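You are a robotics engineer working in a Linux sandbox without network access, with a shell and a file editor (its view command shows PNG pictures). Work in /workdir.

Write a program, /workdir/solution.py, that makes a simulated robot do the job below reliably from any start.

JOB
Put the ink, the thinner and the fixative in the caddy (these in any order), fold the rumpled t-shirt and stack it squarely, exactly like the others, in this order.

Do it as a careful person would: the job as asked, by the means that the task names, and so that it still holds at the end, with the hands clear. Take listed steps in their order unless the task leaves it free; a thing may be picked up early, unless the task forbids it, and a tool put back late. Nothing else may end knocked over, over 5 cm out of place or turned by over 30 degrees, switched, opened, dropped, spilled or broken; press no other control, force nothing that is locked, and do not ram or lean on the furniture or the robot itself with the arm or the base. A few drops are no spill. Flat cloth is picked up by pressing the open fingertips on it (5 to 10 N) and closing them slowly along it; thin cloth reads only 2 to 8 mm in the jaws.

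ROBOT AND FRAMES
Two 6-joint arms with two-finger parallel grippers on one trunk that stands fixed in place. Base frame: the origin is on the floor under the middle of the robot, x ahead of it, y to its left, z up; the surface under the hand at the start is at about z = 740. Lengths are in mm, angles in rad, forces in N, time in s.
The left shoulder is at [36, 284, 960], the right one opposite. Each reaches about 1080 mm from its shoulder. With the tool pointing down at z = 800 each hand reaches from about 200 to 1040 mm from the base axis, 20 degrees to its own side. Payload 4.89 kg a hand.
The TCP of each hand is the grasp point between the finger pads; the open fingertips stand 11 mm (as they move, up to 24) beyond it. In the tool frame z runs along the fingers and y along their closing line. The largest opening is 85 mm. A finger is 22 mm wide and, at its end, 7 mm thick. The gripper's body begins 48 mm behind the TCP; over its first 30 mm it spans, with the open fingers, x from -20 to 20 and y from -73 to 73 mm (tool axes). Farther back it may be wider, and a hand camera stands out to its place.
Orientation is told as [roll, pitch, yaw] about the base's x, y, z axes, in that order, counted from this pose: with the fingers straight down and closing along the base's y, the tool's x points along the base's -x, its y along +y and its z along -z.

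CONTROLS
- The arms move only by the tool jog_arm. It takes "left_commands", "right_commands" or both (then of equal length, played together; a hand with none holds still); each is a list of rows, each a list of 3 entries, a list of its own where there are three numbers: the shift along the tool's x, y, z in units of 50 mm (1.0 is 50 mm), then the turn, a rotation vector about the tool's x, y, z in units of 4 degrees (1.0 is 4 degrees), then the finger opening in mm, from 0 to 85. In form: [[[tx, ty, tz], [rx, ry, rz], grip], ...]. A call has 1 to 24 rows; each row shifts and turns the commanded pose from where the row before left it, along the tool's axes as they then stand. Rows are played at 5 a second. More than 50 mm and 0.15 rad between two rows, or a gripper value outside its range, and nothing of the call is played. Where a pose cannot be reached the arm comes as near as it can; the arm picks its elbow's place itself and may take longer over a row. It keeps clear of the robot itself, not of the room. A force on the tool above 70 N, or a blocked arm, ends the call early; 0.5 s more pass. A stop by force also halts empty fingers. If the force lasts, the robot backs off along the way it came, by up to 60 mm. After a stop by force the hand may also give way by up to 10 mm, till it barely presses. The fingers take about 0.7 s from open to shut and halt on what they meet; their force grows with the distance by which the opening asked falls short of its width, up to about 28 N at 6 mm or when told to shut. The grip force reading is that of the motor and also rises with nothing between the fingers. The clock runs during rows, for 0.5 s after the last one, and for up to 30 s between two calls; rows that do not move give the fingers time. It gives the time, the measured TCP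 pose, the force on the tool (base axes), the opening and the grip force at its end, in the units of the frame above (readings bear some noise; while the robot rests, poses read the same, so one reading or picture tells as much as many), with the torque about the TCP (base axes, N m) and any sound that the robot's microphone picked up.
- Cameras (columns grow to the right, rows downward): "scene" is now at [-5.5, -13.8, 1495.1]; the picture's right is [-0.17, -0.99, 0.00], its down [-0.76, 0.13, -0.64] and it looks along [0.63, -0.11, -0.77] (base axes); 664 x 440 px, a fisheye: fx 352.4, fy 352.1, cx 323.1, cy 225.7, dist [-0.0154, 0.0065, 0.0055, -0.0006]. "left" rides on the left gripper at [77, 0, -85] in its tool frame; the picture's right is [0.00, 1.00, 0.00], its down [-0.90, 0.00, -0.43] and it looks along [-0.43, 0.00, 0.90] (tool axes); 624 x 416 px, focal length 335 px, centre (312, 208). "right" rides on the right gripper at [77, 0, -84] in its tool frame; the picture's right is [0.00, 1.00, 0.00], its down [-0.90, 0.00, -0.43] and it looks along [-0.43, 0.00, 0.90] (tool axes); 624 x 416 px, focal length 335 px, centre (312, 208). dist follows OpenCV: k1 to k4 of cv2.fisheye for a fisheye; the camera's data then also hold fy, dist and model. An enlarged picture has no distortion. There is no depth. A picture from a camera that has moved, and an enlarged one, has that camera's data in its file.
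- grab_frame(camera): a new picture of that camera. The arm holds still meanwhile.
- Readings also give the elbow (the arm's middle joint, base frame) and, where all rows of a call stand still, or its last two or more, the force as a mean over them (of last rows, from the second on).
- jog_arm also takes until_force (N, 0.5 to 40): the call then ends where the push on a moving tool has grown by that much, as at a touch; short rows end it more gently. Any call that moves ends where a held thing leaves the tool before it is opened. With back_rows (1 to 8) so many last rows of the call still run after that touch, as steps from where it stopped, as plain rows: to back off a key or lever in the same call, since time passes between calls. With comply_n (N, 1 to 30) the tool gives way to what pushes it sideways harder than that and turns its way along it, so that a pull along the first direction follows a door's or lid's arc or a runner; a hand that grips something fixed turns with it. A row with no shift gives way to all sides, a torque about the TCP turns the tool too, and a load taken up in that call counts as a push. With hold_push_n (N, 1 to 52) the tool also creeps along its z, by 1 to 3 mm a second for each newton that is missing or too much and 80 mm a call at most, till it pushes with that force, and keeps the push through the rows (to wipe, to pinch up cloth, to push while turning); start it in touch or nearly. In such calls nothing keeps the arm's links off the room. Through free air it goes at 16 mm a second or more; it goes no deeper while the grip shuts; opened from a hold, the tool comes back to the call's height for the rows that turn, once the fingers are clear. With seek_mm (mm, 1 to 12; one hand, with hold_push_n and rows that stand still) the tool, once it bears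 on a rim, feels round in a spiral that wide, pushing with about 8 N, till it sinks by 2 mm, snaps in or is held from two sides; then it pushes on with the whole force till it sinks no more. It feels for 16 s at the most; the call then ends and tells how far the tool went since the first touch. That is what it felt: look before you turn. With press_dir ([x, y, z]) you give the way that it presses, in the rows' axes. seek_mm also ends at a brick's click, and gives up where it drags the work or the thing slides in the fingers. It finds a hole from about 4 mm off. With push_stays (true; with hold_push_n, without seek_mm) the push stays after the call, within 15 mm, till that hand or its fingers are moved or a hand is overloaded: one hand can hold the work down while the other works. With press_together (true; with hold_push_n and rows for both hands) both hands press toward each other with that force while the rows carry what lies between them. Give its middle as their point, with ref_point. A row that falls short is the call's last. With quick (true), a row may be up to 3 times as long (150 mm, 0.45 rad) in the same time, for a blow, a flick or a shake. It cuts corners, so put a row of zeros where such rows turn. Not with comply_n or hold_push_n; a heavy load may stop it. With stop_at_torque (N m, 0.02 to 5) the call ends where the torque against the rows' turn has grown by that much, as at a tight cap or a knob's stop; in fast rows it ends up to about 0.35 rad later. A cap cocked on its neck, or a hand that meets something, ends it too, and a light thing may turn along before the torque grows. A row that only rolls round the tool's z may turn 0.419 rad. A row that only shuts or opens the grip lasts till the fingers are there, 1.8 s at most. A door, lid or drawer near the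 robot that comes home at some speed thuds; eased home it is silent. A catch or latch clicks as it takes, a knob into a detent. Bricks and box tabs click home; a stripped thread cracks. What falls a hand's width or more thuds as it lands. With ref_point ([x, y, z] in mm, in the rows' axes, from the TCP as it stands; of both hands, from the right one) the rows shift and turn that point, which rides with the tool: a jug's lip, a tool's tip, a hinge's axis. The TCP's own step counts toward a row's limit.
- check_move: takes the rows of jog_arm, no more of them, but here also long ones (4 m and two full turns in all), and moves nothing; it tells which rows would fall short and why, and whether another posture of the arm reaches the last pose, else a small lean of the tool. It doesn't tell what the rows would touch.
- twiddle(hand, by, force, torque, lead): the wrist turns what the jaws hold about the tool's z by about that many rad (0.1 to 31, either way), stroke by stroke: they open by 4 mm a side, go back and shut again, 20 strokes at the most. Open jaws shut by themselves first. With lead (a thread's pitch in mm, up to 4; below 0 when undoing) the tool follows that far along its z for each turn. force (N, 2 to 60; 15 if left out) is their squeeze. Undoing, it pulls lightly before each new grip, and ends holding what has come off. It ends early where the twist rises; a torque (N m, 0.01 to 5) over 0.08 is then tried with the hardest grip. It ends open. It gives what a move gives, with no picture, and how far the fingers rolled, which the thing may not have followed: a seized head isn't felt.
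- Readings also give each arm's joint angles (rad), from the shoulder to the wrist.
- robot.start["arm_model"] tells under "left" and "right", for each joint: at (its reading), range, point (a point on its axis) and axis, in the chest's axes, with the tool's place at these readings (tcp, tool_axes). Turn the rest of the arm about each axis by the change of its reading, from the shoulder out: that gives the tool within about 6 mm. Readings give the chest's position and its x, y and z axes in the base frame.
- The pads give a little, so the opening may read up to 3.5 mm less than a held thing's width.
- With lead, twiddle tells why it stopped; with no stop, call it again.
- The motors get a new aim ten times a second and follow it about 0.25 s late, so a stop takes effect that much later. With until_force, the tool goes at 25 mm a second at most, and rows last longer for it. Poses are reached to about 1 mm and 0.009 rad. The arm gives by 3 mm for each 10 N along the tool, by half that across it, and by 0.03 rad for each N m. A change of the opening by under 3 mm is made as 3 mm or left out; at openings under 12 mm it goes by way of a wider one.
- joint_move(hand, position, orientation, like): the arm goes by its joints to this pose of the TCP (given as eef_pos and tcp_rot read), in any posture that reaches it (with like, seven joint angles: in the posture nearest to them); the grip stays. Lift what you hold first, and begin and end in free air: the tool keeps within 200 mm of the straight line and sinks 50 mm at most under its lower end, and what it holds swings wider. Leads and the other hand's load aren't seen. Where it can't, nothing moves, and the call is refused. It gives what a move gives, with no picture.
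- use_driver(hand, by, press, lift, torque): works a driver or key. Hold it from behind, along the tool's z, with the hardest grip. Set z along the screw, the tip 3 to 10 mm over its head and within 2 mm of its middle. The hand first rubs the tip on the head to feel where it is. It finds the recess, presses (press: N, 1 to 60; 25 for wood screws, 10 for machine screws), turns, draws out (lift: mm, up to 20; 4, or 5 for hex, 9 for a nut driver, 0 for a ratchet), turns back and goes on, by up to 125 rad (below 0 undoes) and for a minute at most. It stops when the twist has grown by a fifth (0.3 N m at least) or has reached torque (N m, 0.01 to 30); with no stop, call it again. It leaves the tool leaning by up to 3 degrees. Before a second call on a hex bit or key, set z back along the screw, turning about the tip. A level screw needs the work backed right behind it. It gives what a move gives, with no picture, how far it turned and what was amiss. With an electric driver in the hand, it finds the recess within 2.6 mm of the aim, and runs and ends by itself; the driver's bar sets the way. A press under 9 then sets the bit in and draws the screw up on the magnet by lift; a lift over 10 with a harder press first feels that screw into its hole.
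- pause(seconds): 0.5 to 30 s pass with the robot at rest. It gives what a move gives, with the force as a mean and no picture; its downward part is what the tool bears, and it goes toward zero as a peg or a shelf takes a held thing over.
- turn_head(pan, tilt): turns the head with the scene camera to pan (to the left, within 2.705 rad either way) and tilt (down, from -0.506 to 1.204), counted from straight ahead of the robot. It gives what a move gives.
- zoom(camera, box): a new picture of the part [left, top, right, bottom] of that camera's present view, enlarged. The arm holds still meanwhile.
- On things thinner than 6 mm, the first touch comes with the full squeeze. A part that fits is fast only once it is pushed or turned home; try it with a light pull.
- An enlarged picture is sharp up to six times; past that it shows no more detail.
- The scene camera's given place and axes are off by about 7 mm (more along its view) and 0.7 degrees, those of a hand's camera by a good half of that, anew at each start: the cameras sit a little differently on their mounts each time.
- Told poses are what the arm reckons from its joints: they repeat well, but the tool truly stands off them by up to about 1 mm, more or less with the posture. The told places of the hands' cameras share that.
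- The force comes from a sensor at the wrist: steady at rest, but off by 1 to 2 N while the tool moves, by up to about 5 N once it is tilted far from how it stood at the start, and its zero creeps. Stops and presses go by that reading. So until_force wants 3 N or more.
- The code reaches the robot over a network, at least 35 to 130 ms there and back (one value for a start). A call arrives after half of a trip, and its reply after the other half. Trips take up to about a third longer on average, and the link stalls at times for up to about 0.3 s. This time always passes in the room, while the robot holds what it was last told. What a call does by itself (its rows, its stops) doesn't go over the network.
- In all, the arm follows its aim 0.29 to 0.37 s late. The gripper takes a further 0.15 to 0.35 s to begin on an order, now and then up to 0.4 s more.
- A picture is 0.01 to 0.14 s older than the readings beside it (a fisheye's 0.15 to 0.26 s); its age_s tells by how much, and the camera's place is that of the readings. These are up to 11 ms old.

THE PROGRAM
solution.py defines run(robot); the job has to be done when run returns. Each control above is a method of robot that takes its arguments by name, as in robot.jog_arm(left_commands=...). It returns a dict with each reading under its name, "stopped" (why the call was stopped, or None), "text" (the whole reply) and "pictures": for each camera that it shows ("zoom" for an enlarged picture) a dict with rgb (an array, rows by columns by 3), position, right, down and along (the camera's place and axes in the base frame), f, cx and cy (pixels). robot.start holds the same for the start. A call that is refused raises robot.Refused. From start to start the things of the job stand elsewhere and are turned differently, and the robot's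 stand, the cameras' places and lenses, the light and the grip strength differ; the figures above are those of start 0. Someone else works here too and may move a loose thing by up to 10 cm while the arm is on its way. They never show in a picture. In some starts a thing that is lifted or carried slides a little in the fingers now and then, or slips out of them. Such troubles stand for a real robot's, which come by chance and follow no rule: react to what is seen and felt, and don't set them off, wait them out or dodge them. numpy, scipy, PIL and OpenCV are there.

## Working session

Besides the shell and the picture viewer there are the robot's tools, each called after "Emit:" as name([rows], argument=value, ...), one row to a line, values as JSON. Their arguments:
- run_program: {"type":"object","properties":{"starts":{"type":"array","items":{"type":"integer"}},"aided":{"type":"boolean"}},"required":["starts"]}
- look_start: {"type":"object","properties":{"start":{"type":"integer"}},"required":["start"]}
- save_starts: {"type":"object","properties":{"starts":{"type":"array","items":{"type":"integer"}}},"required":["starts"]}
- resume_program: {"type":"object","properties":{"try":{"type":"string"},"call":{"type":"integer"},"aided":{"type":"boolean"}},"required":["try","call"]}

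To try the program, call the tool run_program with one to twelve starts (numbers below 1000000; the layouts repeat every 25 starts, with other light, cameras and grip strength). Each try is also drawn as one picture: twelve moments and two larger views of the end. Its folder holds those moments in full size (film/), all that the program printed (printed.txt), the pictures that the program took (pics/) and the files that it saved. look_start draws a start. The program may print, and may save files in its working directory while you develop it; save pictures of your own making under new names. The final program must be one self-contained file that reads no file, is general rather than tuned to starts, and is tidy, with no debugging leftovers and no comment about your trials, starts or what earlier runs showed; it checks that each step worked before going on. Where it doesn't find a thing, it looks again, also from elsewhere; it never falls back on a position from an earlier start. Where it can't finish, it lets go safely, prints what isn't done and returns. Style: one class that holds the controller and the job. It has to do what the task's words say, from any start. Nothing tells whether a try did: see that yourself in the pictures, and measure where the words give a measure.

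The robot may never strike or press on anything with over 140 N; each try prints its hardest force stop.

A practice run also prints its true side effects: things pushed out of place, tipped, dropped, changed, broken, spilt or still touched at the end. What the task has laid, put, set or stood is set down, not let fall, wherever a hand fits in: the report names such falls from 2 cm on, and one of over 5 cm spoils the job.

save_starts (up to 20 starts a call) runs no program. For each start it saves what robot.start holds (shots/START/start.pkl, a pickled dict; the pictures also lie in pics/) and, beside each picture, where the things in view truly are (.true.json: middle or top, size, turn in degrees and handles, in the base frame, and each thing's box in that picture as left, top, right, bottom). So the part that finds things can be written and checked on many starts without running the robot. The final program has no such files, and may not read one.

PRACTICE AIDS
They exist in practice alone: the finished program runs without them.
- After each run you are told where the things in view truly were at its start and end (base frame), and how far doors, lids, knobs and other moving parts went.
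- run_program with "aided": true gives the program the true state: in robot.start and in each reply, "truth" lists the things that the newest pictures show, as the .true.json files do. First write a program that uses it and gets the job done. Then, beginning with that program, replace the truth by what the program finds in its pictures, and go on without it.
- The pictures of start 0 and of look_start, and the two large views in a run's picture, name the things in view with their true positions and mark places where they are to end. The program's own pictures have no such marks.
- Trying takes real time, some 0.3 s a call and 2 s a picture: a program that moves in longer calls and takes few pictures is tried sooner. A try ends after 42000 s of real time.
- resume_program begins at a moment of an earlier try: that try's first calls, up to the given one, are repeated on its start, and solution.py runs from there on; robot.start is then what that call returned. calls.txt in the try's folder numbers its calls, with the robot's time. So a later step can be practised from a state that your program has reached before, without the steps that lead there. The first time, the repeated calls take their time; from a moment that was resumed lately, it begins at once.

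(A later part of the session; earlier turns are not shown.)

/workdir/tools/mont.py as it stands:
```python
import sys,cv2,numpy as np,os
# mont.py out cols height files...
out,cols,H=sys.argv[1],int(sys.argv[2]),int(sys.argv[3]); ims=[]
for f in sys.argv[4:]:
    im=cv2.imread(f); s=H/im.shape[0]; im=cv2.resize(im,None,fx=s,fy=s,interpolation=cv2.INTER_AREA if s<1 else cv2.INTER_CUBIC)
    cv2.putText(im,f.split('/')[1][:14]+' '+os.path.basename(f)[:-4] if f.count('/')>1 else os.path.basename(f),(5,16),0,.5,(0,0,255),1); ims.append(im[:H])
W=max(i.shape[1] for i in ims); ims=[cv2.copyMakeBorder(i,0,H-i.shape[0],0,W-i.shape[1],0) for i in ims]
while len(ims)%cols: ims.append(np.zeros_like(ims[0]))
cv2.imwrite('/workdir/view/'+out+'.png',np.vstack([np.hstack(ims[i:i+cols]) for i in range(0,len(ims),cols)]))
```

Emit:
run_program(starts=[19,44,69,94,119,144,169,194,219,244,269,294], aided=true)

```text
start 19: the program ran to its end; ended at 189 s after 103 calls; force stops 0; side effects: none; picture: runs/008_start19/film.png
truly, at the start (base frame, mm): ink middle [641.0, -100.0, 777.0], turned 89.0 degrees; paint caddy top [695.0, -239.0, 744.0], turned -98.0 degrees; thinner middle [669.0, 26.0, 777.0], turned 145.0 degrees; fixative middle [478.0, 21.0, 777.0], turned 135.0 degrees; painted t-shirt middle [870.0, -181.0, 772.0], its own corners (two of the hem, then the upper outer ends) [[792.0, -167.0, 741.0], [864.0, -175.0, 741.0], [895.0, -288.0, 741.0], [834.0, -93.0, 741.0]], the middle of its top edge [946.0, -222.0, 745.0], 21% lying open; folded white t-shirt middle [392.0, -210.0, 771.0], turned -90.0 degrees; caddy middle [695.0, -239.0, 757.0], turned -98.0 degrees; folded white t-shirt middle [402.0, -208.0, 750.0], turned -93.0 degrees
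truly, at the end (base frame, mm): ink middle [701.0, -192.0, 781.0], turned 97.0 degrees; paint caddy top [695.0, -239.0, 744.0], turned -98.0 degrees; thinner middle [696.0, -239.0, 781.0], turned 153.0 degrees; fixative middle [688.0, -287.0, 781.0], turned 142.0 degrees; painted t-shirt middle [397.0, -200.0, 781.0], its own corners (two of the hem, then the upper outer ends) [[551.0, -79.0, 750.0], [475.0, -311.0, 742.0], [408.0, -369.0, 711.0], [402.0, -139.0, 791.0]], the middle of its top edge [475.0, -170.0, 794.0], 41% lying open; folded white t-shirt middle [392.0, -210.0, 771.0], turned -90.0 degrees; folded white t-shirt middle [402.0, -208.0, 750.0], turned -93.0 degrees; caddy middle [695.0, -239.0, 757.0], turned -98.0 degrees
done 0 a Z1

start 44: the program ran to its end; ended at 192 s after 105 calls; force stops 0; side effects: none; picture: runs/008_start44/film.png
truly, at the start (base frame, mm): ink middle [641.0, -100.0, 777.0], turned 89.0 degrees; paint caddy top [695.0, -239.0, 744.0], turned -98.0 degrees; thinner middle [669.0, 26.0, 777.0], turned 145.0 degrees; fixative middle [478.0, 21.0, 777.0], turned 135.0 degrees; painted t-shirt middle [870.0, -181.0, 772.0], its own corners (two of the hem, then the upper outer ends) [[792.0, -167.0, 741.0], [864.0, -175.0, 741.0], [895.0, -288.0, 741.0], [834.0, -93.0, 741.0]], the middle of its top edge [946.0, -222.0, 745.0], 21% lying open; caddy middle [695.0, -239.0, 757.0], turned -98.0 degrees; folded white t-shirt middle [392.0, -210.0, 771.0], turned -90.0 degrees; folded white t-shirt middle [402.0, -208.0, 750.0], turned -93.0 degrees
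truly, at the end (base frame, mm): ink middle [702.0, -192.0, 781.0], turned 96.0 degrees; paint caddy top [696.0, -239.0, 744.0], turned -98.0 degrees; thinner middle [695.0, -236.0, 781.0], turned 156.0 degrees; fixative middle [688.0, -286.0, 781.0], turned 141.0 degrees; painted t-shirt middle [386.0, -215.0, 784.0], its own corners (two of the hem, then the upper outer ends) [[519.0, -104.0, 749.0], [470.0, -356.0, 724.0], [390.0, -315.0, 792.0], [351.0, -60.0, 754.0]], the middle of its top edge [461.0, -212.0, 787.0], 40% lying open; folded white t-shirt middle [392.0, -210.0, 771.0], turned -90.0 degrees; folded white t-shirt middle [402.0, -208.0, 750.0], turned -93.0 degrees; caddy middle [696.0, -239.0, 757.0], turned -98.0 degrees
done 1 a Z4

start 69: the program ran to its end; ended at 212 s after 111 calls; force stops 0; side effects: none; picture: runs/008_start69/film.png
truly, at the start (base frame, mm): ink middle [641.0, -100.0, 777.0], turned 89.0 degrees; paint caddy top [695.0, -239.0, 744.0], turned -98.0 degrees; thinner middle [669.0, 26.0, 777.0], turned 145.0 degrees; fixative middle [478.0, 21.0, 777.0], turned 135.0 degrees; painted t-shirt middle [870.0, -181.0, 772.0], its own corners (two of the hem, then the upper outer ends) [[792.0, -167.0, 741.0], [864.0, -175.0, 741.0], [895.0, -288.0, 741.0], [834.0, -93.0, 741.0]], the middle of its top edge [946.0, -222.0, 745.0], 21% lying open; folded white t-shirt middle [392.0, -210.0, 771.0], turned -90.0 degrees; folded white t-shirt middle [402.0, -208.0, 750.0], turned -93.0 degrees; caddy middle [695.0, -239.0, 757.0], turned -98.0 degrees
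truly, at the end (base frame, mm): ink middle [702.0, -190.0, 781.0], turned 96.0 degrees; paint caddy top [695.0, -239.0, 744.0], turned -98.0 degrees; thinner middle [695.0, -239.0, 781.0], turned 152.0 degrees; fixative middle [688.0, -286.0, 781.0], turned 142.0 degrees; painted t-shirt middle [373.0, -210.0, 789.0], its own corners (two of the hem, then the upper outer ends) [[429.0, -139.0, 787.0], [427.0, -287.0, 793.0], [416.0, -267.0, 798.0], [373.0, -55.0, 753.0]], the middle of its top edge [499.0, -216.0, 783.0], 39% lying open; folded white t-shirt middle [392.0, -210.0, 771.0], turned -90.0 degrees; folded white t-shirt middle [402.0, -208.0, 750.0], turned -93.0 degrees; caddy middle [695.0, -239.0, 757.0], turned -98.0 degrees
done 2 a Z3

start 94: the program ran to its end; ended at 186 s after 98 calls; force stops 0; side effects: none; picture: runs/008_start94/film.png
truly, at the start (base frame, mm): ink middle [641.0, -100.0, 777.0], turned 89.0 degrees; paint caddy top [695.0, -239.0, 744.0], turned -98.0 degrees; thinner middle [669.0, 26.0, 777.0], turned 145.0 degrees; fixative middle [478.0, 21.0, 777.0], turned 135.0 degrees; painted t-shirt middle [870.0, -181.0, 772.0], its own corners (two of the hem, then the upper outer ends) [[792.0, -167.0, 741.0], [864.0, -175.0, 741.0], [895.0, -288.0, 741.0], [834.0, -93.0, 741.0]], the middle of its top edge [946.0, -222.0, 745.0], 21% lying open; caddy middle [695.0, -239.0, 757.0], turned -98.0 degrees; folded white t-shirt middle [392.0, -210.0, 771.0], turned -90.0 degrees; folded white t-shirt middle [402.0, -208.0, 750.0], turned -93.0 degrees
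truly, at the end (base frame, mm): ink middle [701.0, -192.0, 781.0], turned 96.0 degrees; paint caddy top [695.0, -239.0, 744.0], turned -98.0 degrees; thinner middle [695.0, -239.0, 781.0], turned 152.0 degrees; fixative middle [688.0, -286.0, 781.0], turned 143.0 degrees; painted t-shirt middle [386.0, -224.0, 783.0], its own corners (two of the hem, then the upper outer ends) [[499.0, -125.0, 748.0], [460.0, -362.0, 697.0], [388.0, -316.0, 767.0], [345.0, -56.0, 758.0]], the middle of its top edge [462.0, -218.0, 809.0], 41% lying open; folded white t-shirt middle [392.0, -210.0, 771.0], turned -90.0 degrees; folded white t-shirt middle [402.0, -208.0, 750.0], turned -93.0 degrees; caddy middle [695.0, -239.0, 757.0], turned -98.0 degrees
done 3 b Z5

start 119: the program ran to its end; ended at 205 s after 108 calls; force stops 0; side effects: none; picture: runs/008_start119/film.png
truly, at the start (base frame, mm): ink middle [641.0, -100.0, 777.0], turned 89.0 degrees; paint caddy top [696.0, -239.0, 744.0], turned -98.0 degrees; thinner middle [669.0, 27.0, 777.0], turned 145.0 degrees; fixative middle [478.0, 21.0, 777.0], turned 135.0 degrees; painted t-shirt middle [870.0, -180.0, 772.0], its own corners (two of the hem, then the upper outer ends) [[792.0, -167.0, 741.0], [864.0, -175.0, 741.0], [896.0, -288.0, 741.0], [834.0, -93.0, 741.0]], the middle of its top edge [946.0, -221.0, 745.0], 21% lying open; caddy middle [696.0, -239.0, 757.0], turned -98.0 degrees; folded white t-shirt middle [392.0, -210.0, 771.0], turned -90.0 degrees; folded white t-shirt middle [402.0, -207.0, 750.0], turned -93.0 degrees
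truly, at the end (base frame, mm): ink middle [703.0, -191.0, 781.0], turned 96.0 degrees; paint caddy top [696.0, -239.0, 744.0], turned -98.0 degrees; thinner middle [696.0, -239.0, 781.0], turned 152.0 degrees; fixative middle [690.0, -286.0, 781.0], turned 142.0 degrees; painted t-shirt middle [383.0, -173.0, 775.0], its own corners (two of the hem, then the upper outer ends) [[495.0, -25.0, 755.0], [511.0, -276.0, 763.0], [310.0, -353.0, 744.0], [397.0, -125.0, 787.0]], the middle of its top edge [481.0, -202.0, 787.0], 44% lying open; folded white t-shirt middle [392.0, -210.0, 771.0], turned -90.0 degrees; folded white t-shirt middle [402.0, -207.0, 750.0], turned -93.0 degrees; caddy middle [696.0, -239.0, 757.0], turned -98.0 degrees
done 4 b Z6

start 144: the program ran to its end; ended at 185 s after 97 calls; force stops 0; side effects: none; picture: runs/008_start144/film.png
truly, at the start (base frame, mm): ink middle [641.0, -100.0, 777.0], turned 89.0 degrees; paint caddy top [696.0, -239.0, 744.0], turned -98.0 degrees; thinner middle [669.0, 27.0, 777.0], turned 145.0 degrees; fixative middle [478.0, 21.0, 777.0], turned 135.0 degrees; painted t-shirt middle [870.0, -180.0, 772.0], its own corners (two of the hem, then the upper outer ends) [[792.0, -167.0, 741.0], [864.0, -175.0, 741.0], [896.0, -288.0, 741.0], [834.0, -93.0, 741.0]], the middle of its top edge [946.0, -221.0, 745.0], 21% lying open; caddy middle [696.0, -239.0, 757.0], turned -98.0 degrees; folded white t-shirt middle [392.0, -210.0, 771.0], turned -90.0 degrees; folded white t-shirt middle [402.0, -207.0, 750.0], turned -93.0 degrees
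truly, at the end (base frame, mm): ink middle [703.0, -191.0, 781.0], turned 95.0 degrees; paint caddy top [696.0, -239.0, 744.0], turned -98.0 degrees; thinner middle [696.0, -239.0, 781.0], turned 153.0 degrees; fixative middle [690.0, -287.0, 781.0], turned 142.0 degrees; painted t-shirt middle [369.0, -202.0, 795.0], its own corners (two of the hem, then the upper outer ends) [[444.0, -134.0, 790.0], [452.0, -260.0, 788.0], [395.0, -222.0, 792.0], [406.0, -177.0, 786.0]], the middle of its top edge [487.0, -200.0, 783.0], 30% lying open; folded white t-shirt middle [392.0, -210.0, 771.0], turned -90.0 degrees; folded white t-shirt middle [402.0, -207.0, 750.0], turned -93.0 degrees; caddy middle [696.0, -239.0, 757.0], turned -98.0 degrees
done 5 c Z3

start 169: the program ran to its end; ended at 171 s after 91 calls; force stops 0; side effects: none; picture: runs/008_start169/film.png
truly, at the start (base frame, mm): ink middle [641.0, -100.0, 777.0], turned 89.0 degrees; paint caddy top [696.0, -239.0, 744.0], turned -98.0 degrees; thinner middle [669.0, 27.0, 777.0], turned 145.0 degrees; fixative middle [478.0, 21.0, 777.0], turned 135.0 degrees; painted t-shirt middle [870.0, -180.0, 772.0], its own corners (two of the hem, then the upper outer ends) [[792.0, -167.0, 741.0], [864.0, -175.0, 741.0], [896.0, -288.0, 741.0], [834.0, -93.0, 741.0]], the middle of its top edge [946.0, -221.0, 745.0], 21% lying open; caddy middle [696.0, -239.0, 757.0], turned -98.0 degrees
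truly, at the end (base frame, mm): ink middle [702.0, -190.0, 781.0], turned 96.0 degrees; paint caddy top [696.0, -239.0, 744.0], turned -98.0 degrees; thinner middle [697.0, -239.0, 781.0], turned 157.0 degrees; fixative middle [689.0, -286.0, 781.0], turned 142.0 degrees; painted t-shirt middle [375.0, -207.0, 783.0], its own corners (two of the hem, then the upper outer ends) [[481.0, -95.0, 746.0], [457.0, -351.0, 744.0], [384.0, -281.0, 787.0], [346.0, -128.0, 795.0]], the middle of its top edge [449.0, -216.0, 806.0], 38% lying open; folded white t-shirt middle [392.0, -210.0, 771.0], turned -90.0 degrees; folded white t-shirt middle [402.0, -207.0, 750.0], turned -93.0 degrees; caddy middle [696.0, -239.0, 757.0], turned -98.0 degrees
done 6 c Z5

start 194: the program ran to its end; ended at 170 s after 91 calls; force stops 0; side effects: none; picture: runs/008_start194/film.png
truly, at the start (base frame, mm): ink middle [641.0, -100.0, 777.0], turned 89.0 degrees; paint caddy top [696.0, -239.0, 744.0], turned -98.0 degrees; thinner middle [669.0, 27.0, 777.0], turned 145.0 degrees; fixative middle [478.0, 21.0, 777.0], turned 135.0 degrees; painted t-shirt middle [870.0, -180.0, 772.0], its own corners (two of the hem, then the upper outer ends) [[792.0, -167.0, 741.0], [864.0, -175.0, 741.0], [896.0, -288.0, 741.0], [834.0, -93.0, 741.0]], the middle of its top edge [946.0, -221.0, 745.0], 21% lying open; caddy middle [696.0, -239.0, 757.0], turned -98.0 degrees; folded white t-shirt middle [392.0, -210.0, 771.0], turned -90.0 degrees; folded white t-shirt middle [402.0, -207.0, 750.0], turned -93.0 degrees
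truly, at the end (base frame, mm): ink middle [703.0, -191.0, 781.0], turned 96.0 degrees; paint caddy top [696.0, -239.0, 744.0], turned -98.0 degrees; thinner middle [696.0, -240.0, 781.0], turned 153.0 degrees; fixative middle [691.0, -287.0, 781.0], turned 142.0 degrees; painted t-shirt middle [387.0, -202.0, 771.0], its own corners (two of the hem, then the upper outer ends) [[496.0, -60.0, 749.0], [498.0, -314.0, 742.0], [395.0, -371.0, 683.0], [347.0, -63.0, 771.0]], the middle of its top edge [494.0, -200.0, 788.0], 44% lying open; folded white t-shirt middle [392.0, -210.0, 771.0], turned -90.0 degrees; folded white t-shirt middle [402.0, -207.0, 750.0], turned -93.0 degrees; caddy middle [696.0, -239.0, 757.0], turned -98.0 degrees
done 7 c Z4

start 219: the program crashed; ended at 120 s after 68 calls; force stops 0; side effects: none; picture: runs/008_start219/film.png
truly, at the start (base frame, mm): ink middle [641.0, -100.0, 777.0], turned 89.0 degrees; paint caddy top [696.0, -239.0, 744.0], turned -98.0 degrees; thinner middle [669.0, 27.0, 777.0], turned 145.0 degrees; fixative middle [478.0, 21.0, 777.0], turned 135.0 degrees; painted t-shirt middle [870.0, -180.0, 772.0], its own corners (two of the hem, then the upper outer ends) [[792.0, -167.0, 741.0], [864.0, -175.0, 741.0], [896.0, -288.0, 741.0], [834.0, -93.0, 741.0]], the middle of its top edge [946.0, -221.0, 745.0], 21% lying open; caddy middle [696.0, -239.0, 757.0], turned -98.0 degrees; folded white t-shirt middle [392.0, -210.0, 771.0], turned -90.0 degrees; folded white t-shirt middle [402.0, -207.0, 750.0], turned -93.0 degrees
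truly, at the end (base frame, mm): ink middle [703.0, -190.0, 781.0], turned 96.0 degrees; paint caddy top [696.0, -239.0, 744.0], turned -98.0 degrees; thinner middle [696.0, -239.0, 781.0], turned 153.0 degrees; fixative middle [690.0, -286.0, 781.0], turned 134.0 degrees; painted t-shirt middle [407.0, 324.0, 754.0], its own corners (two of the hem, then the upper outer ends) [[438.0, 321.0, 741.0], [669.0, 341.0, 743.0], [338.0, 346.0, 783.0], [390.0, 413.0, 741.0]], the middle of its top edge [331.0, 183.0, 749.0], 39% lying open
Traceback (most recent call last):
  File "solution.py", line 234, in run
    both({'right':(cuff(1),92),'left':(hem[1],84)},1)
    ~~~~^^^^^^^^^^^^^^^^^^^^^^^^^^^^^^^^^^^^^^^^^^^^^
  File "solution.py", line 220, in both
    grab({h:q for h,(q,w) in S.items()}); fold(b,{h:(target(q,s,w),yawfor(h,n)) for h,(q,w) in S.items()}); release(b,HANDS); park(b)
    ~~~~^^^^^^^^^^^^^^^^^^^^^^^^^^^^^^^^
  File "solution.py", line 206, in grab
    def grab(S,**kw): pinch(b,{h:(q,lean(h,P(q,765),yawfor(h,n))) for h,q in S.items()},**kw)
                      ~~~~~^^^^^^^^^^^^^^^^^^^^^^^^^^^^^^^^^^^^^^^^^^^^^^^^^^^^^^^^^^^^^^^^^^
  File "solution.py", line 146, in pinch
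    b.play({h:[(at(p,R,0)+.1*i*Z,R,0) for i in range(3)] for h,(p,R) in G.items()},'shut')
    ~~~~~~^^^^^^^^^^^^^^^^^^^^^^^^^^^^^^^^^^^^^^^^^^^^^^^^^^^^^^^^^^^^^^^^^^^^^^^^^^^^^^^^
  File "solution.py", line 64, in play
    s.r=s.robot.jog_arm(**{h+'_commands':v[i:i+24] for h,v in rows.items()},**kw)
        ~~~~~~~~~~~~~~~^^^^^^^^^^^^^^^^^^^^^^^^^^^^^^^^^^^^^^^^^^^^^^^^^^^^^^^^^^
Refused: row 1 steps farther than a row can; nothing moved

start 244: the program crashed; ended at 121 s after 68 calls; force stops 2, the hardest at 88 N; side effects: none; picture: runs/008_start244/film.png
truly, at the start (base frame, mm): ink middle [641.0, -100.0, 777.0], turned 89.0 degrees; paint caddy top [695.0, -239.0, 744.0], turned -98.0 degrees; thinner middle [669.0, 26.0, 777.0], turned 145.0 degrees; fixative middle [478.0, 21.0, 777.0], turned 135.0 degrees; painted t-shirt middle [870.0, -181.0, 772.0], its own corners (two of the hem, then the upper outer ends) [[792.0, -167.0, 741.0], [864.0, -175.0, 741.0], [895.0, -288.0, 741.0], [834.0, -93.0, 741.0]], the middle of its top edge [946.0, -222.0, 745.0], 21% lying open; caddy middle [695.0, -239.0, 757.0], turned -98.0 degrees; folded white t-shirt middle [392.0, -210.0, 771.0], turned -90.0 degrees; folded white t-shirt middle [402.0, -208.0, 750.0], turned -93.0 degrees
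truly, at the end (base frame, mm): ink middle [701.0, -192.0, 781.0], turned 96.0 degrees; paint caddy top [695.0, -239.0, 744.0], turned -98.0 degrees; thinner middle [695.0, -238.0, 781.0], turned 152.0 degrees; fixative middle [688.0, -285.0, 781.0], turned 142.0 degrees; painted t-shirt middle [416.0, 336.0, 757.0], its own corners (two of the hem, then the upper outer ends) [[386.0, 339.0, 745.0], [670.0, 358.0, 742.0], [343.0, 327.0, 781.0], [393.0, 385.0, 741.0]], the middle of its top edge [419.0, 264.0, 742.0], 36% lying open
Traceback (most recent call last):
  File "solution.py", line 234, in run
    both({'right':(cuff(1),92),'left':(hem[1],84)},1)
    ~~~~^^^^^^^^^^^^^^^^^^^^^^^^^^^^^^^^^^^^^^^^^^^^^
  File "solution.py", line 220, in both
    grab({h:q for h,(q,w) in S.items()}); fold(b,{h:(target(q,s,w),yawfor(h,n)) for h,(q,w) in S.items()}); release(b,HANDS); park(b)
    ~~~~^^^^^^^^^^^^^^^^^^^^^^^^^^^^^^^^
  File "solution.py", line 206, in grab
    def grab(S,**kw): pinch(b,{h:(q,lean(h,P(q,765),yawfor(h,n))) for h,q in S.items()},**kw)
                      ~~~~~^^^^^^^^^^^^^^^^^^^^^^^^^^^^^^^^^^^^^^^^^^^^^^^^^^^^^^^^^^^^^^^^^^
  File "solution.py", line 146, in pinch
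    b.play({h:[(at(p,R,0)+.1*i*Z,R,0) for i in range(3)] for h,(p,R) in G.items()},'shut')
    ~~~~~~^^^^^^^^^^^^^^^^^^^^^^^^^^^^^^^^^^^^^^^^^^^^^^^^^^^^^^^^^^^^^^^^^^^^^^^^^^^^^^^^
  File "solution.py", line 64, in play
    s.r=s.robot.jog_arm(**{h+'_commands':v[i:i+24] for h,v in rows.items()},**kw)
        ~~~~~~~~~~~~~~~^^^^^^^^^^^^^^^^^^^^^^^^^^^^^^^^^^^^^^^^^^^^^^^^^^^^^^^^^^
Refused: row 1 steps farther than a row can; nothing moved

start 269: the program crashed; ended at 66 s after 43 calls; force stops 0; side effects: none; picture: runs/008_start269/film.png
truly, at the start (base frame, mm): ink middle [641.0, -100.0, 777.0], turned 89.0 degrees; paint caddy top [695.0, -239.0, 744.0], turned -98.0 degrees; thinner middle [669.0, 26.0, 777.0], turned 145.0 degrees; fixative middle [478.0, 21.0, 777.0], turned 135.0 degrees; painted t-shirt middle [870.0, -181.0, 772.0], its own corners (two of the hem, then the upper outer ends) [[792.0, -167.0, 741.0], [864.0, -175.0, 741.0], [895.0, -288.0, 741.0], [834.0, -93.0, 741.0]], the middle of its top edge [946.0, -222.0, 745.0], 21% lying open; folded white t-shirt middle [392.0, -210.0, 771.0], turned -90.0 degrees; folded white t-shirt middle [402.0, -208.0, 750.0], turned -93.0 degrees; caddy middle [695.0, -239.0, 757.0], turned -98.0 degrees
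truly, at the end (base frame, mm): ink middle [702.0, -191.0, 781.0], turned 97.0 degrees; paint caddy top [695.0, -239.0, 744.0], turned -98.0 degrees; thinner middle [695.0, -238.0, 781.0], turned 153.0 degrees; fixative middle [688.0, -286.0, 781.0], turned 141.0 degrees; painted t-shirt middle [389.0, -60.0, 775.0], its own corners (two of the hem, then the upper outer ends) [[432.0, -57.0, 741.0], [393.0, -105.0, 742.0], [331.0, -151.0, 791.0], [418.0, -81.0, 744.0]], the middle of its top edge [442.0, -101.0, 761.0], 18% lying open; folded white t-shirt middle [392.0, -210.0, 771.0], turned -90.0 degrees; folded white t-shirt middle [402.0, -208.0, 750.0], turned -93.0 degrees; caddy middle [695.0, -239.0, 757.0], turned -98.0 degrees
Traceback (most recent call last):
  File "solution.py", line 200, in run
    pinch(b,G)
    ~~~~~^^^^^
  File "solution.py", line 146, in pinch
    b.play({h:[(at(p,R,0)+.1*i*Z,R,0) for i in range(3)] for h,(p,R) in G.items()},'shut')
    ~~~~~~^^^^^^^^^^^^^^^^^^^^^^^^^^^^^^^^^^^^^^^^^^^^^^^^^^^^^^^^^^^^^^^^^^^^^^^^^^^^^^^^
  File "solution.py", line 64, in play
    s.r=s.robot.jog_arm(**{h+'_commands':v[i:i+24] for h,v in rows.items()},**kw)
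        ~~~~~~~~~~~~~~~^^^^^^^^^^^^^^^^^^^^^^^^^^^^^^^^^^^^^^^^^^^^^^^^^^^^^^^^^^
Refused: row 1 steps farther than a row can; nothing moved

start 294: the program ran to its end; ended at 191 s after 106 calls; force stops 0; side effects: none; picture: runs/008_start294/film.png
truly, at the start (base frame, mm): ink middle [641.0, -100.0, 777.0], turned 89.0 degrees; paint caddy top [695.0, -239.0, 744.0], turned -98.0 degrees; thinner middle [669.0, 26.0, 777.0], turned 145.0 degrees; fixative middle [478.0, 21.0, 777.0], turned 135.0 degrees; painted t-shirt middle [870.0, -181.0, 772.0], its own corners (two of the hem, then the upper outer ends) [[792.0, -167.0, 741.0], [864.0, -175.0, 741.0], [895.0, -288.0, 741.0], [834.0, -93.0, 741.0]], the middle of its top edge [946.0, -222.0, 745.0], 21% lying open; folded white t-shirt middle [392.0, -210.0, 771.0], turned -90.0 degrees; folded white t-shirt middle [402.0, -208.0, 750.0], turned -93.0 degrees; caddy middle [695.0, -239.0, 757.0], turned -98.0 degrees
truly, at the end (base frame, mm): ink middle [702.0, -191.0, 781.0], turned 96.0 degrees; paint caddy top [695.0, -239.0, 744.0], turned -98.0 degrees; thinner middle [695.0, -239.0, 781.0], turned 153.0 degrees; fixative middle [688.0, -287.0, 781.0], turned 142.0 degrees; painted t-shirt middle [386.0, -209.0, 775.0], its own corners (two of the hem, then the upper outer ends) [[469.0, -74.0, 742.0], [484.0, -344.0, 748.0], [369.0, -365.0, 735.0], [390.0, -44.0, 748.0]], the middle of its top edge [496.0, -197.0, 788.0], 45% lying open; folded white t-shirt middle [392.0, -210.0, 771.0], turned -90.0 degrees; folded white t-shirt middle [402.0, -208.0, 750.0], turned -93.0 degrees; caddy middle [695.0, -239.0, 757.0], turned -98.0 degrees
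done 11 d Z4
```

```bash
cd /workdir
tail -2 runs/008_start*/log.txt | grep -E "==>|real" | cut -c1-70 | head -30; F=""; for s in 19 44 69 94 119 144 169 194 294; do F="$F $(ls runs/008_start$s/pics/*zoom.png | tail -1)"; done; python3 tools/mont.py m 5 300 $F
```

```text
tail: option used in invalid context -- 2
```

View /workdir/view/m.png

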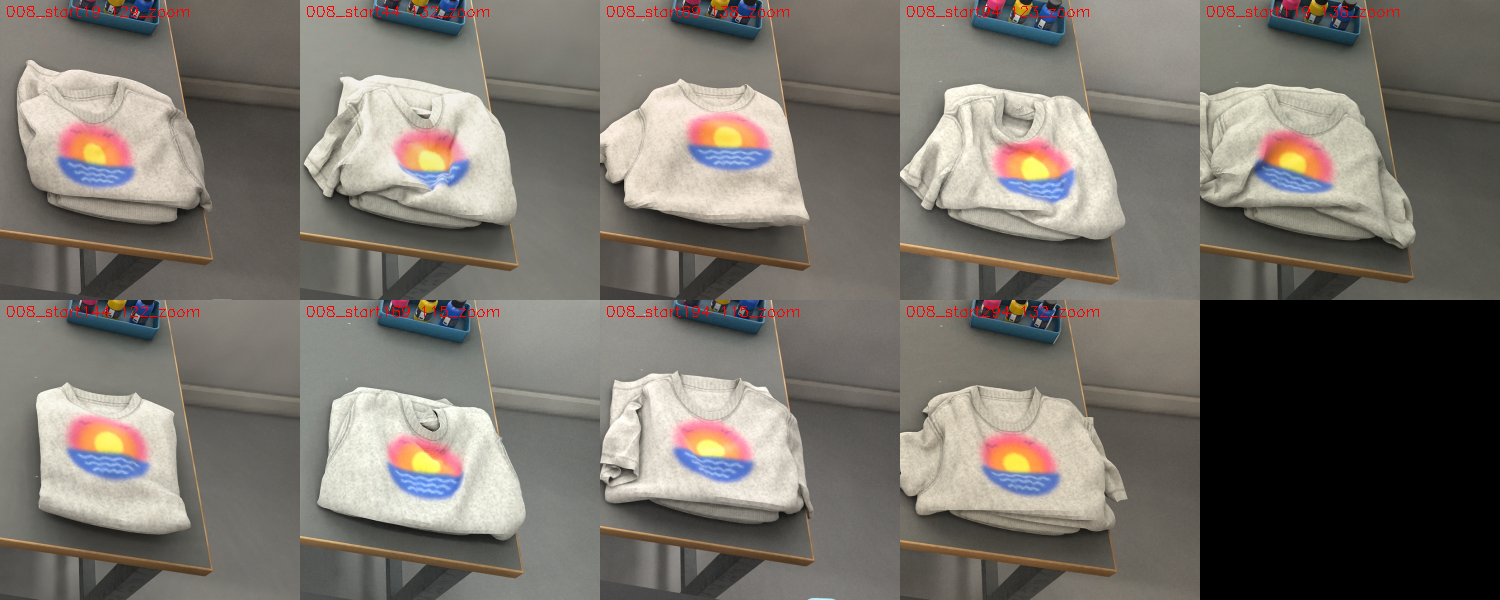

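```bash
cd /workdir; for s in 19 44 69 94 119 144 169 194 219 244 269 294; do tail -n 2 runs/008_start$s/log.txt | grep real | tail -n 1| cut -c1-40; done; grep -v "^\[b\]" runs/008_start144/log.txt | cut -c1-210; ls runs/008_start144/pics | grep png | tr '\n' ' '
```

```text
[park] t=188.6 real=2297 stop=None | l [
[park] t=192.1 real=2353 stop=None | l [
[park] t=212.0 real=2644 stop=None | l [
[park] t=185.4 real=2270 stop=None | l [
[park] t=204.9 real=2624 stop=None | l [
[park] t=185.2 real=2551 stop=None | l [
[park] t=170.7 real=2231 stop=None | l [
[park] t=169.5 real=1996 stop=None | l [
[down] t=120.1 real=1427 stop=None | l [
[down] t=120.5 real=1487 stop=stopped in
[down] t=65.5 real=611 stop=stopped in r
[park] t=190.6 real=2276 stop=None | l [
variant 5 c Z3
[park] t=3.6 real=7 stop=None | l [519.9, 449.8, 1049.9] F[-0.2, 0.0, 0.6] w85.3 g0.1 | r [644.6, -372.4, 1052.6] F[0.4, 0.0, 0.4] w85.3 g0.0
   truth {'own_corners': [[792.0, -167.0, 741.0], [864.0, -175.0, 741.0], [896.0, -288.0, 741.0], [834.0, -93.0, 741.0]], 'neck': [946.0, -221.0, 745.0], 'top_z': 851.0, 'lies_open': 0.21}
[] t=9.8 real=22 stop=None | l [520.1, 450.0, 1049.9] F[-0.1, -0.7, 0.1] w85.3 g0.0 | r [641.9, -99.8, 803.7] F[0.4, -0.5, 0.4] w29.6 g25.1
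   truth {'own_corners': [[792.0, -167.0, 741.0], [864.0, -175.0, 741.0], [896.0, -288.0, 741.0], [834.0, -93.0, 741.0]], 'neck': [946.0, -221.0, 745.0], 'top_z': 851.0, 'lies_open': 0.21}
[] t=14.4 real=35 stop=None | l [520.1, 450.0, 1049.9] F[0.1, -0.6, 0.3] w85.3 g0.0 | r [702.8, -191.1, 806.5] F[0.2, 0.0, 0.4] w42.4 g0.0
   truth {'own_corners': [[792.0, -167.0, 741.0], [864.0, -175.0, 741.0], [896.0, -288.0, 741.0], [834.0, -93.0, 741.0]], 'neck': [946.0, -221.0, 745.0], 'top_z': 851.0, 'lies_open': 0.21}
[] t=21.8 real=50 stop=None | l [520.1, 450.0, 1049.9] F[-0.2, -0.2, -0.1] w85.3 g0.0 | r [669.2, 26.9, 802.8] F[0.3, -0.1, 0.5] w29.2 g24.9
   truth {'own_corners': [[792.0, -167.0, 741.0], [864.0, -175.0, 741.0], [896.0, -288.0, 741.0], [834.0, -93.0, 741.0]], 'neck': [946.0, -221.0, 745.0], 'top_z': 851.0, 'lies_open': 0.21}
[] t=27.0 real=63 stop=None | l [520.1, 450.0, 1049.9] F[-0.1, 0.0, 0.3] w85.3 g0.1 | r [696.3, -238.8, 807.7] F[0.1, -0.4, 0.0] w42.0 g0.0
   truth {'own_corners': [[792.0, -167.0, 741.0], [864.0, -175.0, 741.0], [896.0, -288.0, 741.0], [834.0, -93.0, 741.0]], 'neck': [946.0, -221.0, 745.0], 'top_z': 851.0, 'lies_open': 0.21}
[] t=34.1 real=80 stop=None | l [520.1, 450.0, 1050.0] F[-0.3, -0.4, 0.1] w85.3 g0.0 | r [478.8, 21.4, 802.5] F[0.1, -0.4, 0.9] w29.6 g24.4
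   truth {'own_corners': [[792.0, -167.0, 741.0], [864.0, -175.0, 741.0], [896.0, -288.0, 741.0], [834.0, -93.0, 741.0]], 'neck': [946.0, -221.0, 745.0], 'top_z': 851.0, 'lies_open': 0.21}
[] t=39.9 real=101 stop=None | l [520.1, 450.0, 1050.0] F[0.0, -0.2, 0.3] w85.3 g0.0 | r [689.6, -286.6, 807.2] F[-0.2, -0.3, 0.3] w42.0 g0.2
[over] t=45.0 real=113 stop=None | l [827.1, -50.2, 929.6] F[0.1, -0.1, 0.2] w35.9 g0.1 | r [941.1, -285.3, 928.3] F[0.0, -0.1, -0.2] w35.9 g0.0
[over] t=46.2 real=117 stop=None | l [828.7, -79.8, 851.1] F[-0.5, 0.5, 0.7] w35.9 g0.0 | r [941.5, -254.9, 850.6] F[0.4, -0.1, 0.0] w35.9 g0.0
[down] t=47.6 real=139 stop=None | l [828.4, -78.4, 764.7] F[-0.3, -0.6, 2.9] w35.9 g0.0 | r [941.0, -254.7, 765.5] F[0.3, 0.0, 4.0] w36.3 g0.3
[shut] t=50.0 real=248 stop=None | l [828.2, -79.5, 765.9] F[0.9, -0.4, 4.9] w5.7 g2.5 | r [941.8, -254.7, 766.5] F[0.1, -0.8, 7.5] w4.8 g2.9
[lay1] t=58.6 real=605 stop=None | l [718.9, 361.7, 769.1] F[-0.6, -0.3, 2.5] w3.1 g24.9 | r [718.9, -62.8, 767.5] F[-0.4, 0.2, 1.0] w2.3 g25.3
[open] t=60.2 real=652 stop=None | l [719.0, 361.7, 769.0] F[0.2, 0.0, 0.4] w31.9 g0.0 | r [718.8, -62.7, 767.4] F[-0.2, -0.3, 0.1] w32.3 g0.0
[off] t=61.4 real=676 stop=None | l [719.8, 361.6, 858.8] F[-0.2, -0.4, -0.2] w31.9 g0.0 | r [719.7, -63.4, 857.4] F[0.1, -0.4, -0.5] w32.3 g0.0
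[park] t=64.2 real=683 stop=None | l [520.3, 559.7, 1051.4] F[0.6, -0.5, 0.0] w35.9 g0.2 | r [519.2, -329.1, 1049.6] F[0.3, -0.4, -0.2] w36.3 g0.1
[look] t=66.9 real=688 stop=None | l [529.3, 149.6, 1214.2] F[-0.1, -0.1, 0.1] w85.3 g0.1 | r [519.8, -330.0, 1049.4] F[0.1, -0.6, -0.3] w36.3 g0.0
   truth {'own_corners': [[422.0, 244.0, 742.0], [443.0, -52.0, 747.0], [653.0, -95.0, 741.0], [702.0, 354.0, 747.0]], 'neck': [585.0, 155.0, 742.0], 'top_z': 774.0, 'lies_open': 0.66}
   truth {'own_corners': [[422.0, 244.0, 742.0], [443.0, -52.0, 747.0], [653.0, -95.0, 741.0], [702.0, 354.0, 747.0]], 'neck': [585.0, 155.0, 742.0], 'top_z': 774.0, 'lies_open': 0.66}
[over] t=70.4 real=699 stop=None | l [420.6, 243.9, 851.1] F[-0.3, -0.1, 0.2] w36.3 g0.1 | r [443.1, -52.7, 848.7] F[0.4, -0.7, -0.1] w36.3 g0.0
[down] t=71.8 real=714 stop=None | l [423.4, 243.7, 765.0] F[-0.1, 0.4, 6.6] w36.8 g0.1 | r [443.4, -52.2, 765.2] F[-0.6, -1.5, 3.0] w36.3 g0.0
[shut] t=73.2 real=751 stop=None | l [423.0, 244.5, 766.2] F[1.8, -0.8, 10.1] w3.1 g24.7 | r [444.2, -52.1, 766.0] F[1.6, -0.7, 6.7] w1.7 g24.4
[lay2] t=81.8 real=964 stop=None | l [769.0, 295.1, 767.2] F[-2.7, -0.7, 6.0] w3.1 g24.3 | r [768.2, 4.5, 766.9] F[-2.2, 0.6, 5.3] w1.7 g24.5
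[open] t=84.2 real=1018 stop=None | l [769.2, 294.8, 767.7] F[-0.5, -0.3, 0.2] w31.9 g0.1 | r [768.7, 4.2, 767.8] F[-0.4, -0.2, 0.3] w31.5 g0.0
[off] t=85.4 real=1039 stop=None | l [768.0, 294.8, 855.2] F[0.0, -0.3, 0.2] w31.9 g0.0 | r [768.3, 4.1, 854.7] F[0.0, -0.4, -0.4] w31.5 g0.0
[park] t=88.4 real=1045 stop=None | l [519.0, 558.9, 1050.0] F[0.4, -0.4, 0.4] w35.9 g0.2 | r [518.4, -327.8, 1050.4] F[0.6, -0.4, -0.3] w35.7 g0.1
[look] t=91.1 real=1050 stop=None | l [551.2, 202.3, 1274.1] F[-0.6, -0.4, 0.3] w85.3 g0.0 | r [521.6, -330.4, 1050.6] F[0.3, 0.0, -0.5] w35.7 g0.1
   truth {'own_corners': [[778.0, 293.0, 751.0], [764.0, 7.0, 744.0], [463.0, -43.0, 742.0], [459.0, 404.0, 747.0]], 'neck': [355.0, 178.0, 742.0], 'top_z': 765.0, 'lies_open': 0.94}
   truth {'own_corners': [[778.0, 293.0, 751.0], [764.0, 7.0, 744.0], [463.0, -43.0, 742.0], [459.0, 404.0, 747.0]], 'neck': [355.0, 178.0, 742.0], 'top_z': 765.0, 'lies_open': 0.94}
[over] t=94.6 real=1060 stop=None | l [765.2, 7.4, 850.4] F[0.1, -0.2, 0.5] w36.3 g0.1 | r [470.6, -27.8, 850.9] F[0.2, -0.2, 0.4] w35.7 g0.1
[down] t=96.1 real=1080 stop=None | l [764.3, 6.9, 765.1] F[-1.1, 0.0, 4.1] w36.8 g0.4 | r [471.5, -28.0, 766.2] F[-1.7, -0.7, 9.2] w36.3 g0.4
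[shut] t=98.2 real=1140 stop=None | l [763.9, 7.6, 766.3] F[-1.2, 0.9, 6.4] w2.7 g25.1 | r [472.0, -26.8, 767.2] F[1.3, 2.7, 11.2] w4.0 g8.8
[fold] t=101.2 real=1224 stop=None | l [769.1, 96.0, 775.2] F[0.1, -0.2, 0.6] w2.3 g24.8 | r [483.3, 152.8, 771.4] F[0.3, -1.3, 1.9] w3.6 g8.3
[open] t=102.8 real=1273 stop=None | l [769.0, 95.9, 775.3] F[0.1, -0.3, 0.6] w32.3 g0.0 | r [483.2, 152.8, 770.9] F[0.5, -0.2, 0.9] w31.5 g0.1
[off] t=104.0 real=1301 stop=None | l [769.5, 95.5, 865.1] F[0.0, -0.7, 0.1] w32.3 g0.2 | r [483.7, 152.9, 861.2] F[-0.2, 0.2, -0.5] w31.5 g0.1
[park] t=107.4 real=1315 stop=None | l [517.4, 557.9, 1050.3] F[0.0, -0.2, 0.3] w36.3 g0.1 | r [519.0, -329.8, 1050.0] F[0.0, -0.1, -0.6] w35.7 g0.1
   truth {'own_corners': [[786.0, 285.0, 751.0], [770.0, 100.0, 750.0], [474.0, 139.0, 761.0], [459.0, 404.0, 747.0]], 'neck': [357.0, 174.0, 742.0], 'top_z': 772.0, 'lies_open': 0.77}
[over] t=111.7 real=1326 stop=None | l [497.9, 367.8, 850.3] F[0.0, -0.1, 0.6] w36.3 g0.0 | r [778.4, 292.8, 851.1] F[0.9, 0.3, -0.8] w35.7 g0.1
[down] t=113.1 real=1341 stop=None | l [498.4, 366.7, 765.3] F[-0.7, -0.2, 4.3] w36.8 g0.1 | r [769.7, 286.5, 773.3] F[-0.2, 0.0, 4.1] w35.9 g0.2
[shut] t=114.5 real=1388 stop=None | l [499.1, 367.4, 766.3] F[-0.2, 0.2, 12.9] w4.4 g7.0 | r [769.2, 285.8, 769.2] F[1.0, -1.3, 6.4] w2.1 g25.0
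[fold] t=117.5 real=1500 stop=None | l [484.1, 183.5, 774.6] F[0.5, 0.2, 0.7] w4.0 g6.4 | r [768.8, 201.8, 774.7] F[1.1, 0.9, 0.6] w2.1 g24.6
[open] t=119.0 real=1552 stop=None | l [484.0, 183.4, 774.5] F[0.1, 0.1, 0.5] w31.9 g0.1 | r [769.0, 201.9, 773.6] F[1.0, 0.0, 0.2] w31.9 g0.0
[off] t=120.2 real=1580 stop=None | l [483.8, 183.6, 863.2] F[0.4, -0.1, 0.1] w31.9 g0.0 | r [768.1, 202.1, 863.2] F[0.5, -0.4, -0.5] w31.9 g0.1
[park] t=124.0 real=1594 stop=None | l [519.2, 559.6, 1050.8] F[0.2, -0.3, 0.1] w35.9 g0.0 | r [519.5, -330.1, 1049.2] F[1.0, 0.1, -0.6] w35.9 g0.0
[look] t=126.6 real=1601 stop=None | l [565.1, 177.0, 1085.9] F[0.0, -0.1, 0.2] w85.3 g0.1 | r [519.8, -330.3, 1050.3] F[0.3, -0.7, -0.2] w35.9 g0.0
   truth {'own_corners': [[775.0, 205.0, 757.0], [773.0, 113.0, 750.0], [477.0, 146.0, 762.0], [456.0, 221.0, 761.0]], 'neck': [363.0, 181.0, 742.0], 'top_z': 775.0, 'lies_open': 0.56}
strip 7.538408549466246 453.63004180434945 [(40, -102, 100), (80, -101, 102), (120, -100, 99), (160, -99, 95), (200, -99, 95), (240, -98, 97), (280, -98, 99), (320, -98, 101), (360, -97, 101), (400, -96, 100), 
[over] t=130.0 real=1611 stop=None | l [776.1, 229.1, 850.4] F[-0.3, 0.2, 0.2] w36.8 g0.1 | r [765.1, 75.7, 850.1] F[0.1, 0.2, -0.1] w35.9 g0.1
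[down] t=131.3 real=1622 stop=None | l [776.0, 237.7, 775.1] F[-0.1, 0.2, 0.4] w36.8 g0.0 | r [764.6, 66.3, 775.3] F[0.2, 0.3, -0.2] w35.9 g0.1
[press] t=133.3 real=1666 stop=None | l [776.0, 234.2, 768.3] F[-1.1, 2.2, 6.8] w37.2 g1.2 | r [765.3, 70.5, 768.2] F[0.3, -0.9, 6.3] w35.9 g0.6
[shut] t=135.9 real=1744 stop=None | l [775.7, 233.4, 769.5] F[-1.3, 0.3, 7.2] w4.0 g24.8 | r [765.2, 70.9, 768.6] F[0.1, -0.1, 7.4] w3.1 g24.4
[fold] t=140.3 real=1914 stop=None | l [418.6, 260.4, 786.1] F[0.1, 0.2, 1.5] w4.0 g24.8 | r [407.4, 90.2, 786.5] F[0.6, 1.1, 0.7] w3.1 g24.3
[open] t=141.8 real=1975 stop=None | l [418.5, 260.4, 786.1] F[-0.1, 0.3, 0.0] w31.9 g0.1 | r [407.2, 90.1, 786.4] F[0.4, 0.6, -0.1] w31.9 g0.0
[off] t=143.5 real=2016 stop=None | l [419.5, 279.5, 891.9] F[-0.2, 0.1, -0.4] w31.9 g0.0 | r [406.0, 71.4, 892.3] F[0.2, 0.4, -1.0] w31.9 g0.0
[park] t=146.3 real=2031 stop=None | l [521.1, 559.7, 1049.6] F[0.2, -0.2, 0.0] w35.9 g0.0 | r [520.9, -329.3, 1049.0] F[0.4, -0.1, -0.5] w36.3 g0.1
[look] t=149.0 real=2037 stop=None | l [564.7, 176.8, 1082.9] F[0.2, 0.2, 0.2] w85.3 g0.1 | r [520.9, -330.1, 1050.0] F[0.0, -0.3, -0.2] w36.3 g0.0
   truth {'own_corners': [[378.0, 231.0, 754.0], [374.0, 135.0, 751.0], [482.0, 143.0, 763.0], [462.0, 218.0, 752.0]], 'neck': [371.0, 185.0, 742.0], 'top_z': 777.0, 'lies_open': 0.29}
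strip 20.86402719503616 235.18199532513634 [(40, -98, 102), (80, -101, 105), (120, -105, 95), (160, -107, 99), (200, -110, 96), (240, -24, -23)]
[over] t=152.1 real=2045 stop=None | l [563.7, 241.2, 850.0] F[0.5, 0.7, -0.2] w50.4 g0.1 | r [552.0, 77.6, 851.4] F[0.8, 0.0, 0.0] w50.0 g0.0
[down] t=153.3 real=2061 stop=None | l [563.5, 246.9, 774.8] F[0.2, 0.4, 1.4] w50.4 g0.4 | r [552.1, 70.0, 774.4] F[0.4, 0.1, 0.3] w50.4 g0.1
[press] t=155.3 real=2118 stop=None | l [563.8, 245.5, 771.1] F[-0.1, 1.3, 4.4] w50.8 g0.4 | r [552.4, 72.9, 766.9] F[0.0, -1.1, 5.8] w50.4 g1.3
[shut] t=157.9 real=2202 stop=None | l [563.1, 245.8, 772.9] F[-0.4, 0.3, 7.1] w6.3 g19.3 | r [552.2, 73.5, 769.3] F[-0.8, -0.6, 6.6] w6.7 g25.4
[lift] t=160.5 real=2270 stop=None | l [412.8, 257.2, 1009.3] F[0.1, -0.6, -0.3] w6.3 g19.5 | r [400.1, 79.3, 1008.5] F[0.5, 1.3, -1.4] w6.7 g25.2
   truth {'own_corners': [[410.0, 241.0, 805.0], [383.0, 116.0, 820.0], [396.0, 150.0, 903.0], [397.0, 207.0, 864.0]], 'neck': [428.0, 171.0, 787.0], 'top_z': 1014.0, 'lies_open': 0.09}
[carry] t=164.1 real=2346 stop=None | l [542.6, -121.9, 1032.6] F[0.2, -0.1, -0.3] w6.3 g19.3 | r [540.5, -297.0, 1031.9] F[-0.4, 1.3, -0.4] w6.7 g25.3
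   truth {'own_corners': [[531.0, -139.0, 828.0], [516.0, -263.0, 844.0], [530.0, -223.0, 921.0], [524.0, -176.0, 886.0]], 'neck': [554.0, -206.0, 809.0], 'top_z': 1038.0, 'lies_open': 0.09}
[z] t=167.7 real=2439 stop=None | l [297.3, -124.1, 818.6] F[1.7, 0.7, 3.9] w6.3 g19.3 | r [305.6, -296.8, 823.8] F[0.7, 0.1, 0.0] w6.7 g24.8
[open] t=170.2 real=2494 stop=None | l [296.5, -125.2, 816.7] F[-0.4, 0.7, 0.2] w40.3 g0.1 | r [305.6, -296.8, 823.8] F[0.3, -0.1, 0.1] w39.7 g0.1
[off] t=171.8 real=2521 stop=None | l [296.6, -109.7, 924.3] F[-0.2, 0.1, 0.0] w40.3 g0.0 | r [304.8, -312.5, 931.5] F[0.0, 0.3, -0.8] w39.7 g0.2
[park] t=175.8 real=2529 stop=None | l [518.7, 560.3, 1050.9] F[0.0, -0.4, 0.5] w36.3 g0.1 | r [305.0, -312.4, 931.4] F[0.2, 0.2, -0.5] w39.7 g0.0
[final] t=179.2 real=2536 stop=None | l [518.7, 560.1, 1050.7] F[-0.1, -0.6, -0.2] w36.3 g0.1 | r [350.7, -210.4, 999.9] F[-0.2, -0.3, -0.4] w85.3 g0.1
   truth {'own_corners': [[444.0, -134.0, 790.0], [452.0, -260.0, 788.0], [395.0, -222.0, 792.0], [406.0, -177.0, 786.0]], 'neck': [487.0, -200.0, 783.0], 'top_z': 817.0, 'lies_open': 0.3}
[final] t=182.7 real=2544 stop=None | l [518.8, 559.9, 1050.8] F[0.0, -0.6, 0.2] w36.3 g0.1 | r [329.3, -439.8, 899.9] F[0.5, 1.1, -0.1] w85.3 g0.1
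   truth {'own_corners': [[444.0, -134.0, 790.0], [452.0, -260.0, 788.0], [395.0, -222.0, 792.0], [406.0, -177.0, 786.0]], 'neck': [487.0, -200.0, 783.0], 'top_z': 817.0, 'lies_open': 0.3}
[park] t=185.2 real=2551 stop=None | l [518.6, 560.4, 1050.7] F[0.3, -0.6, -0.3] w36.3 g0.0 | r [520.4, -329.9, 1049.5] F[0.0, -0.5, 0.3] w36.3 g0.1
   truth {'own_corners': [[444.0, -134.0, 790.0], [452.0, -260.0, 788.0], [395.0, -222.0, 792.0], [406.0, -177.0, 786.0]], 'neck': [487.0, -200.0, 783.0], 'top_z': 817.0, 'lies_open': 0.3}
000_left.png 000_right.png 000_scene.png 005_right.png 010_right.png 016_right.png 021_right.png 027_right.png 032_right.png 050_left.png 051_scene.png 065_left.png 066_scene.png 076_zoom.png 088_left.png 100_left.png 108_zoom.png 110_zoom.png 117_right.png 120_right.png 122_zoom.png 
```

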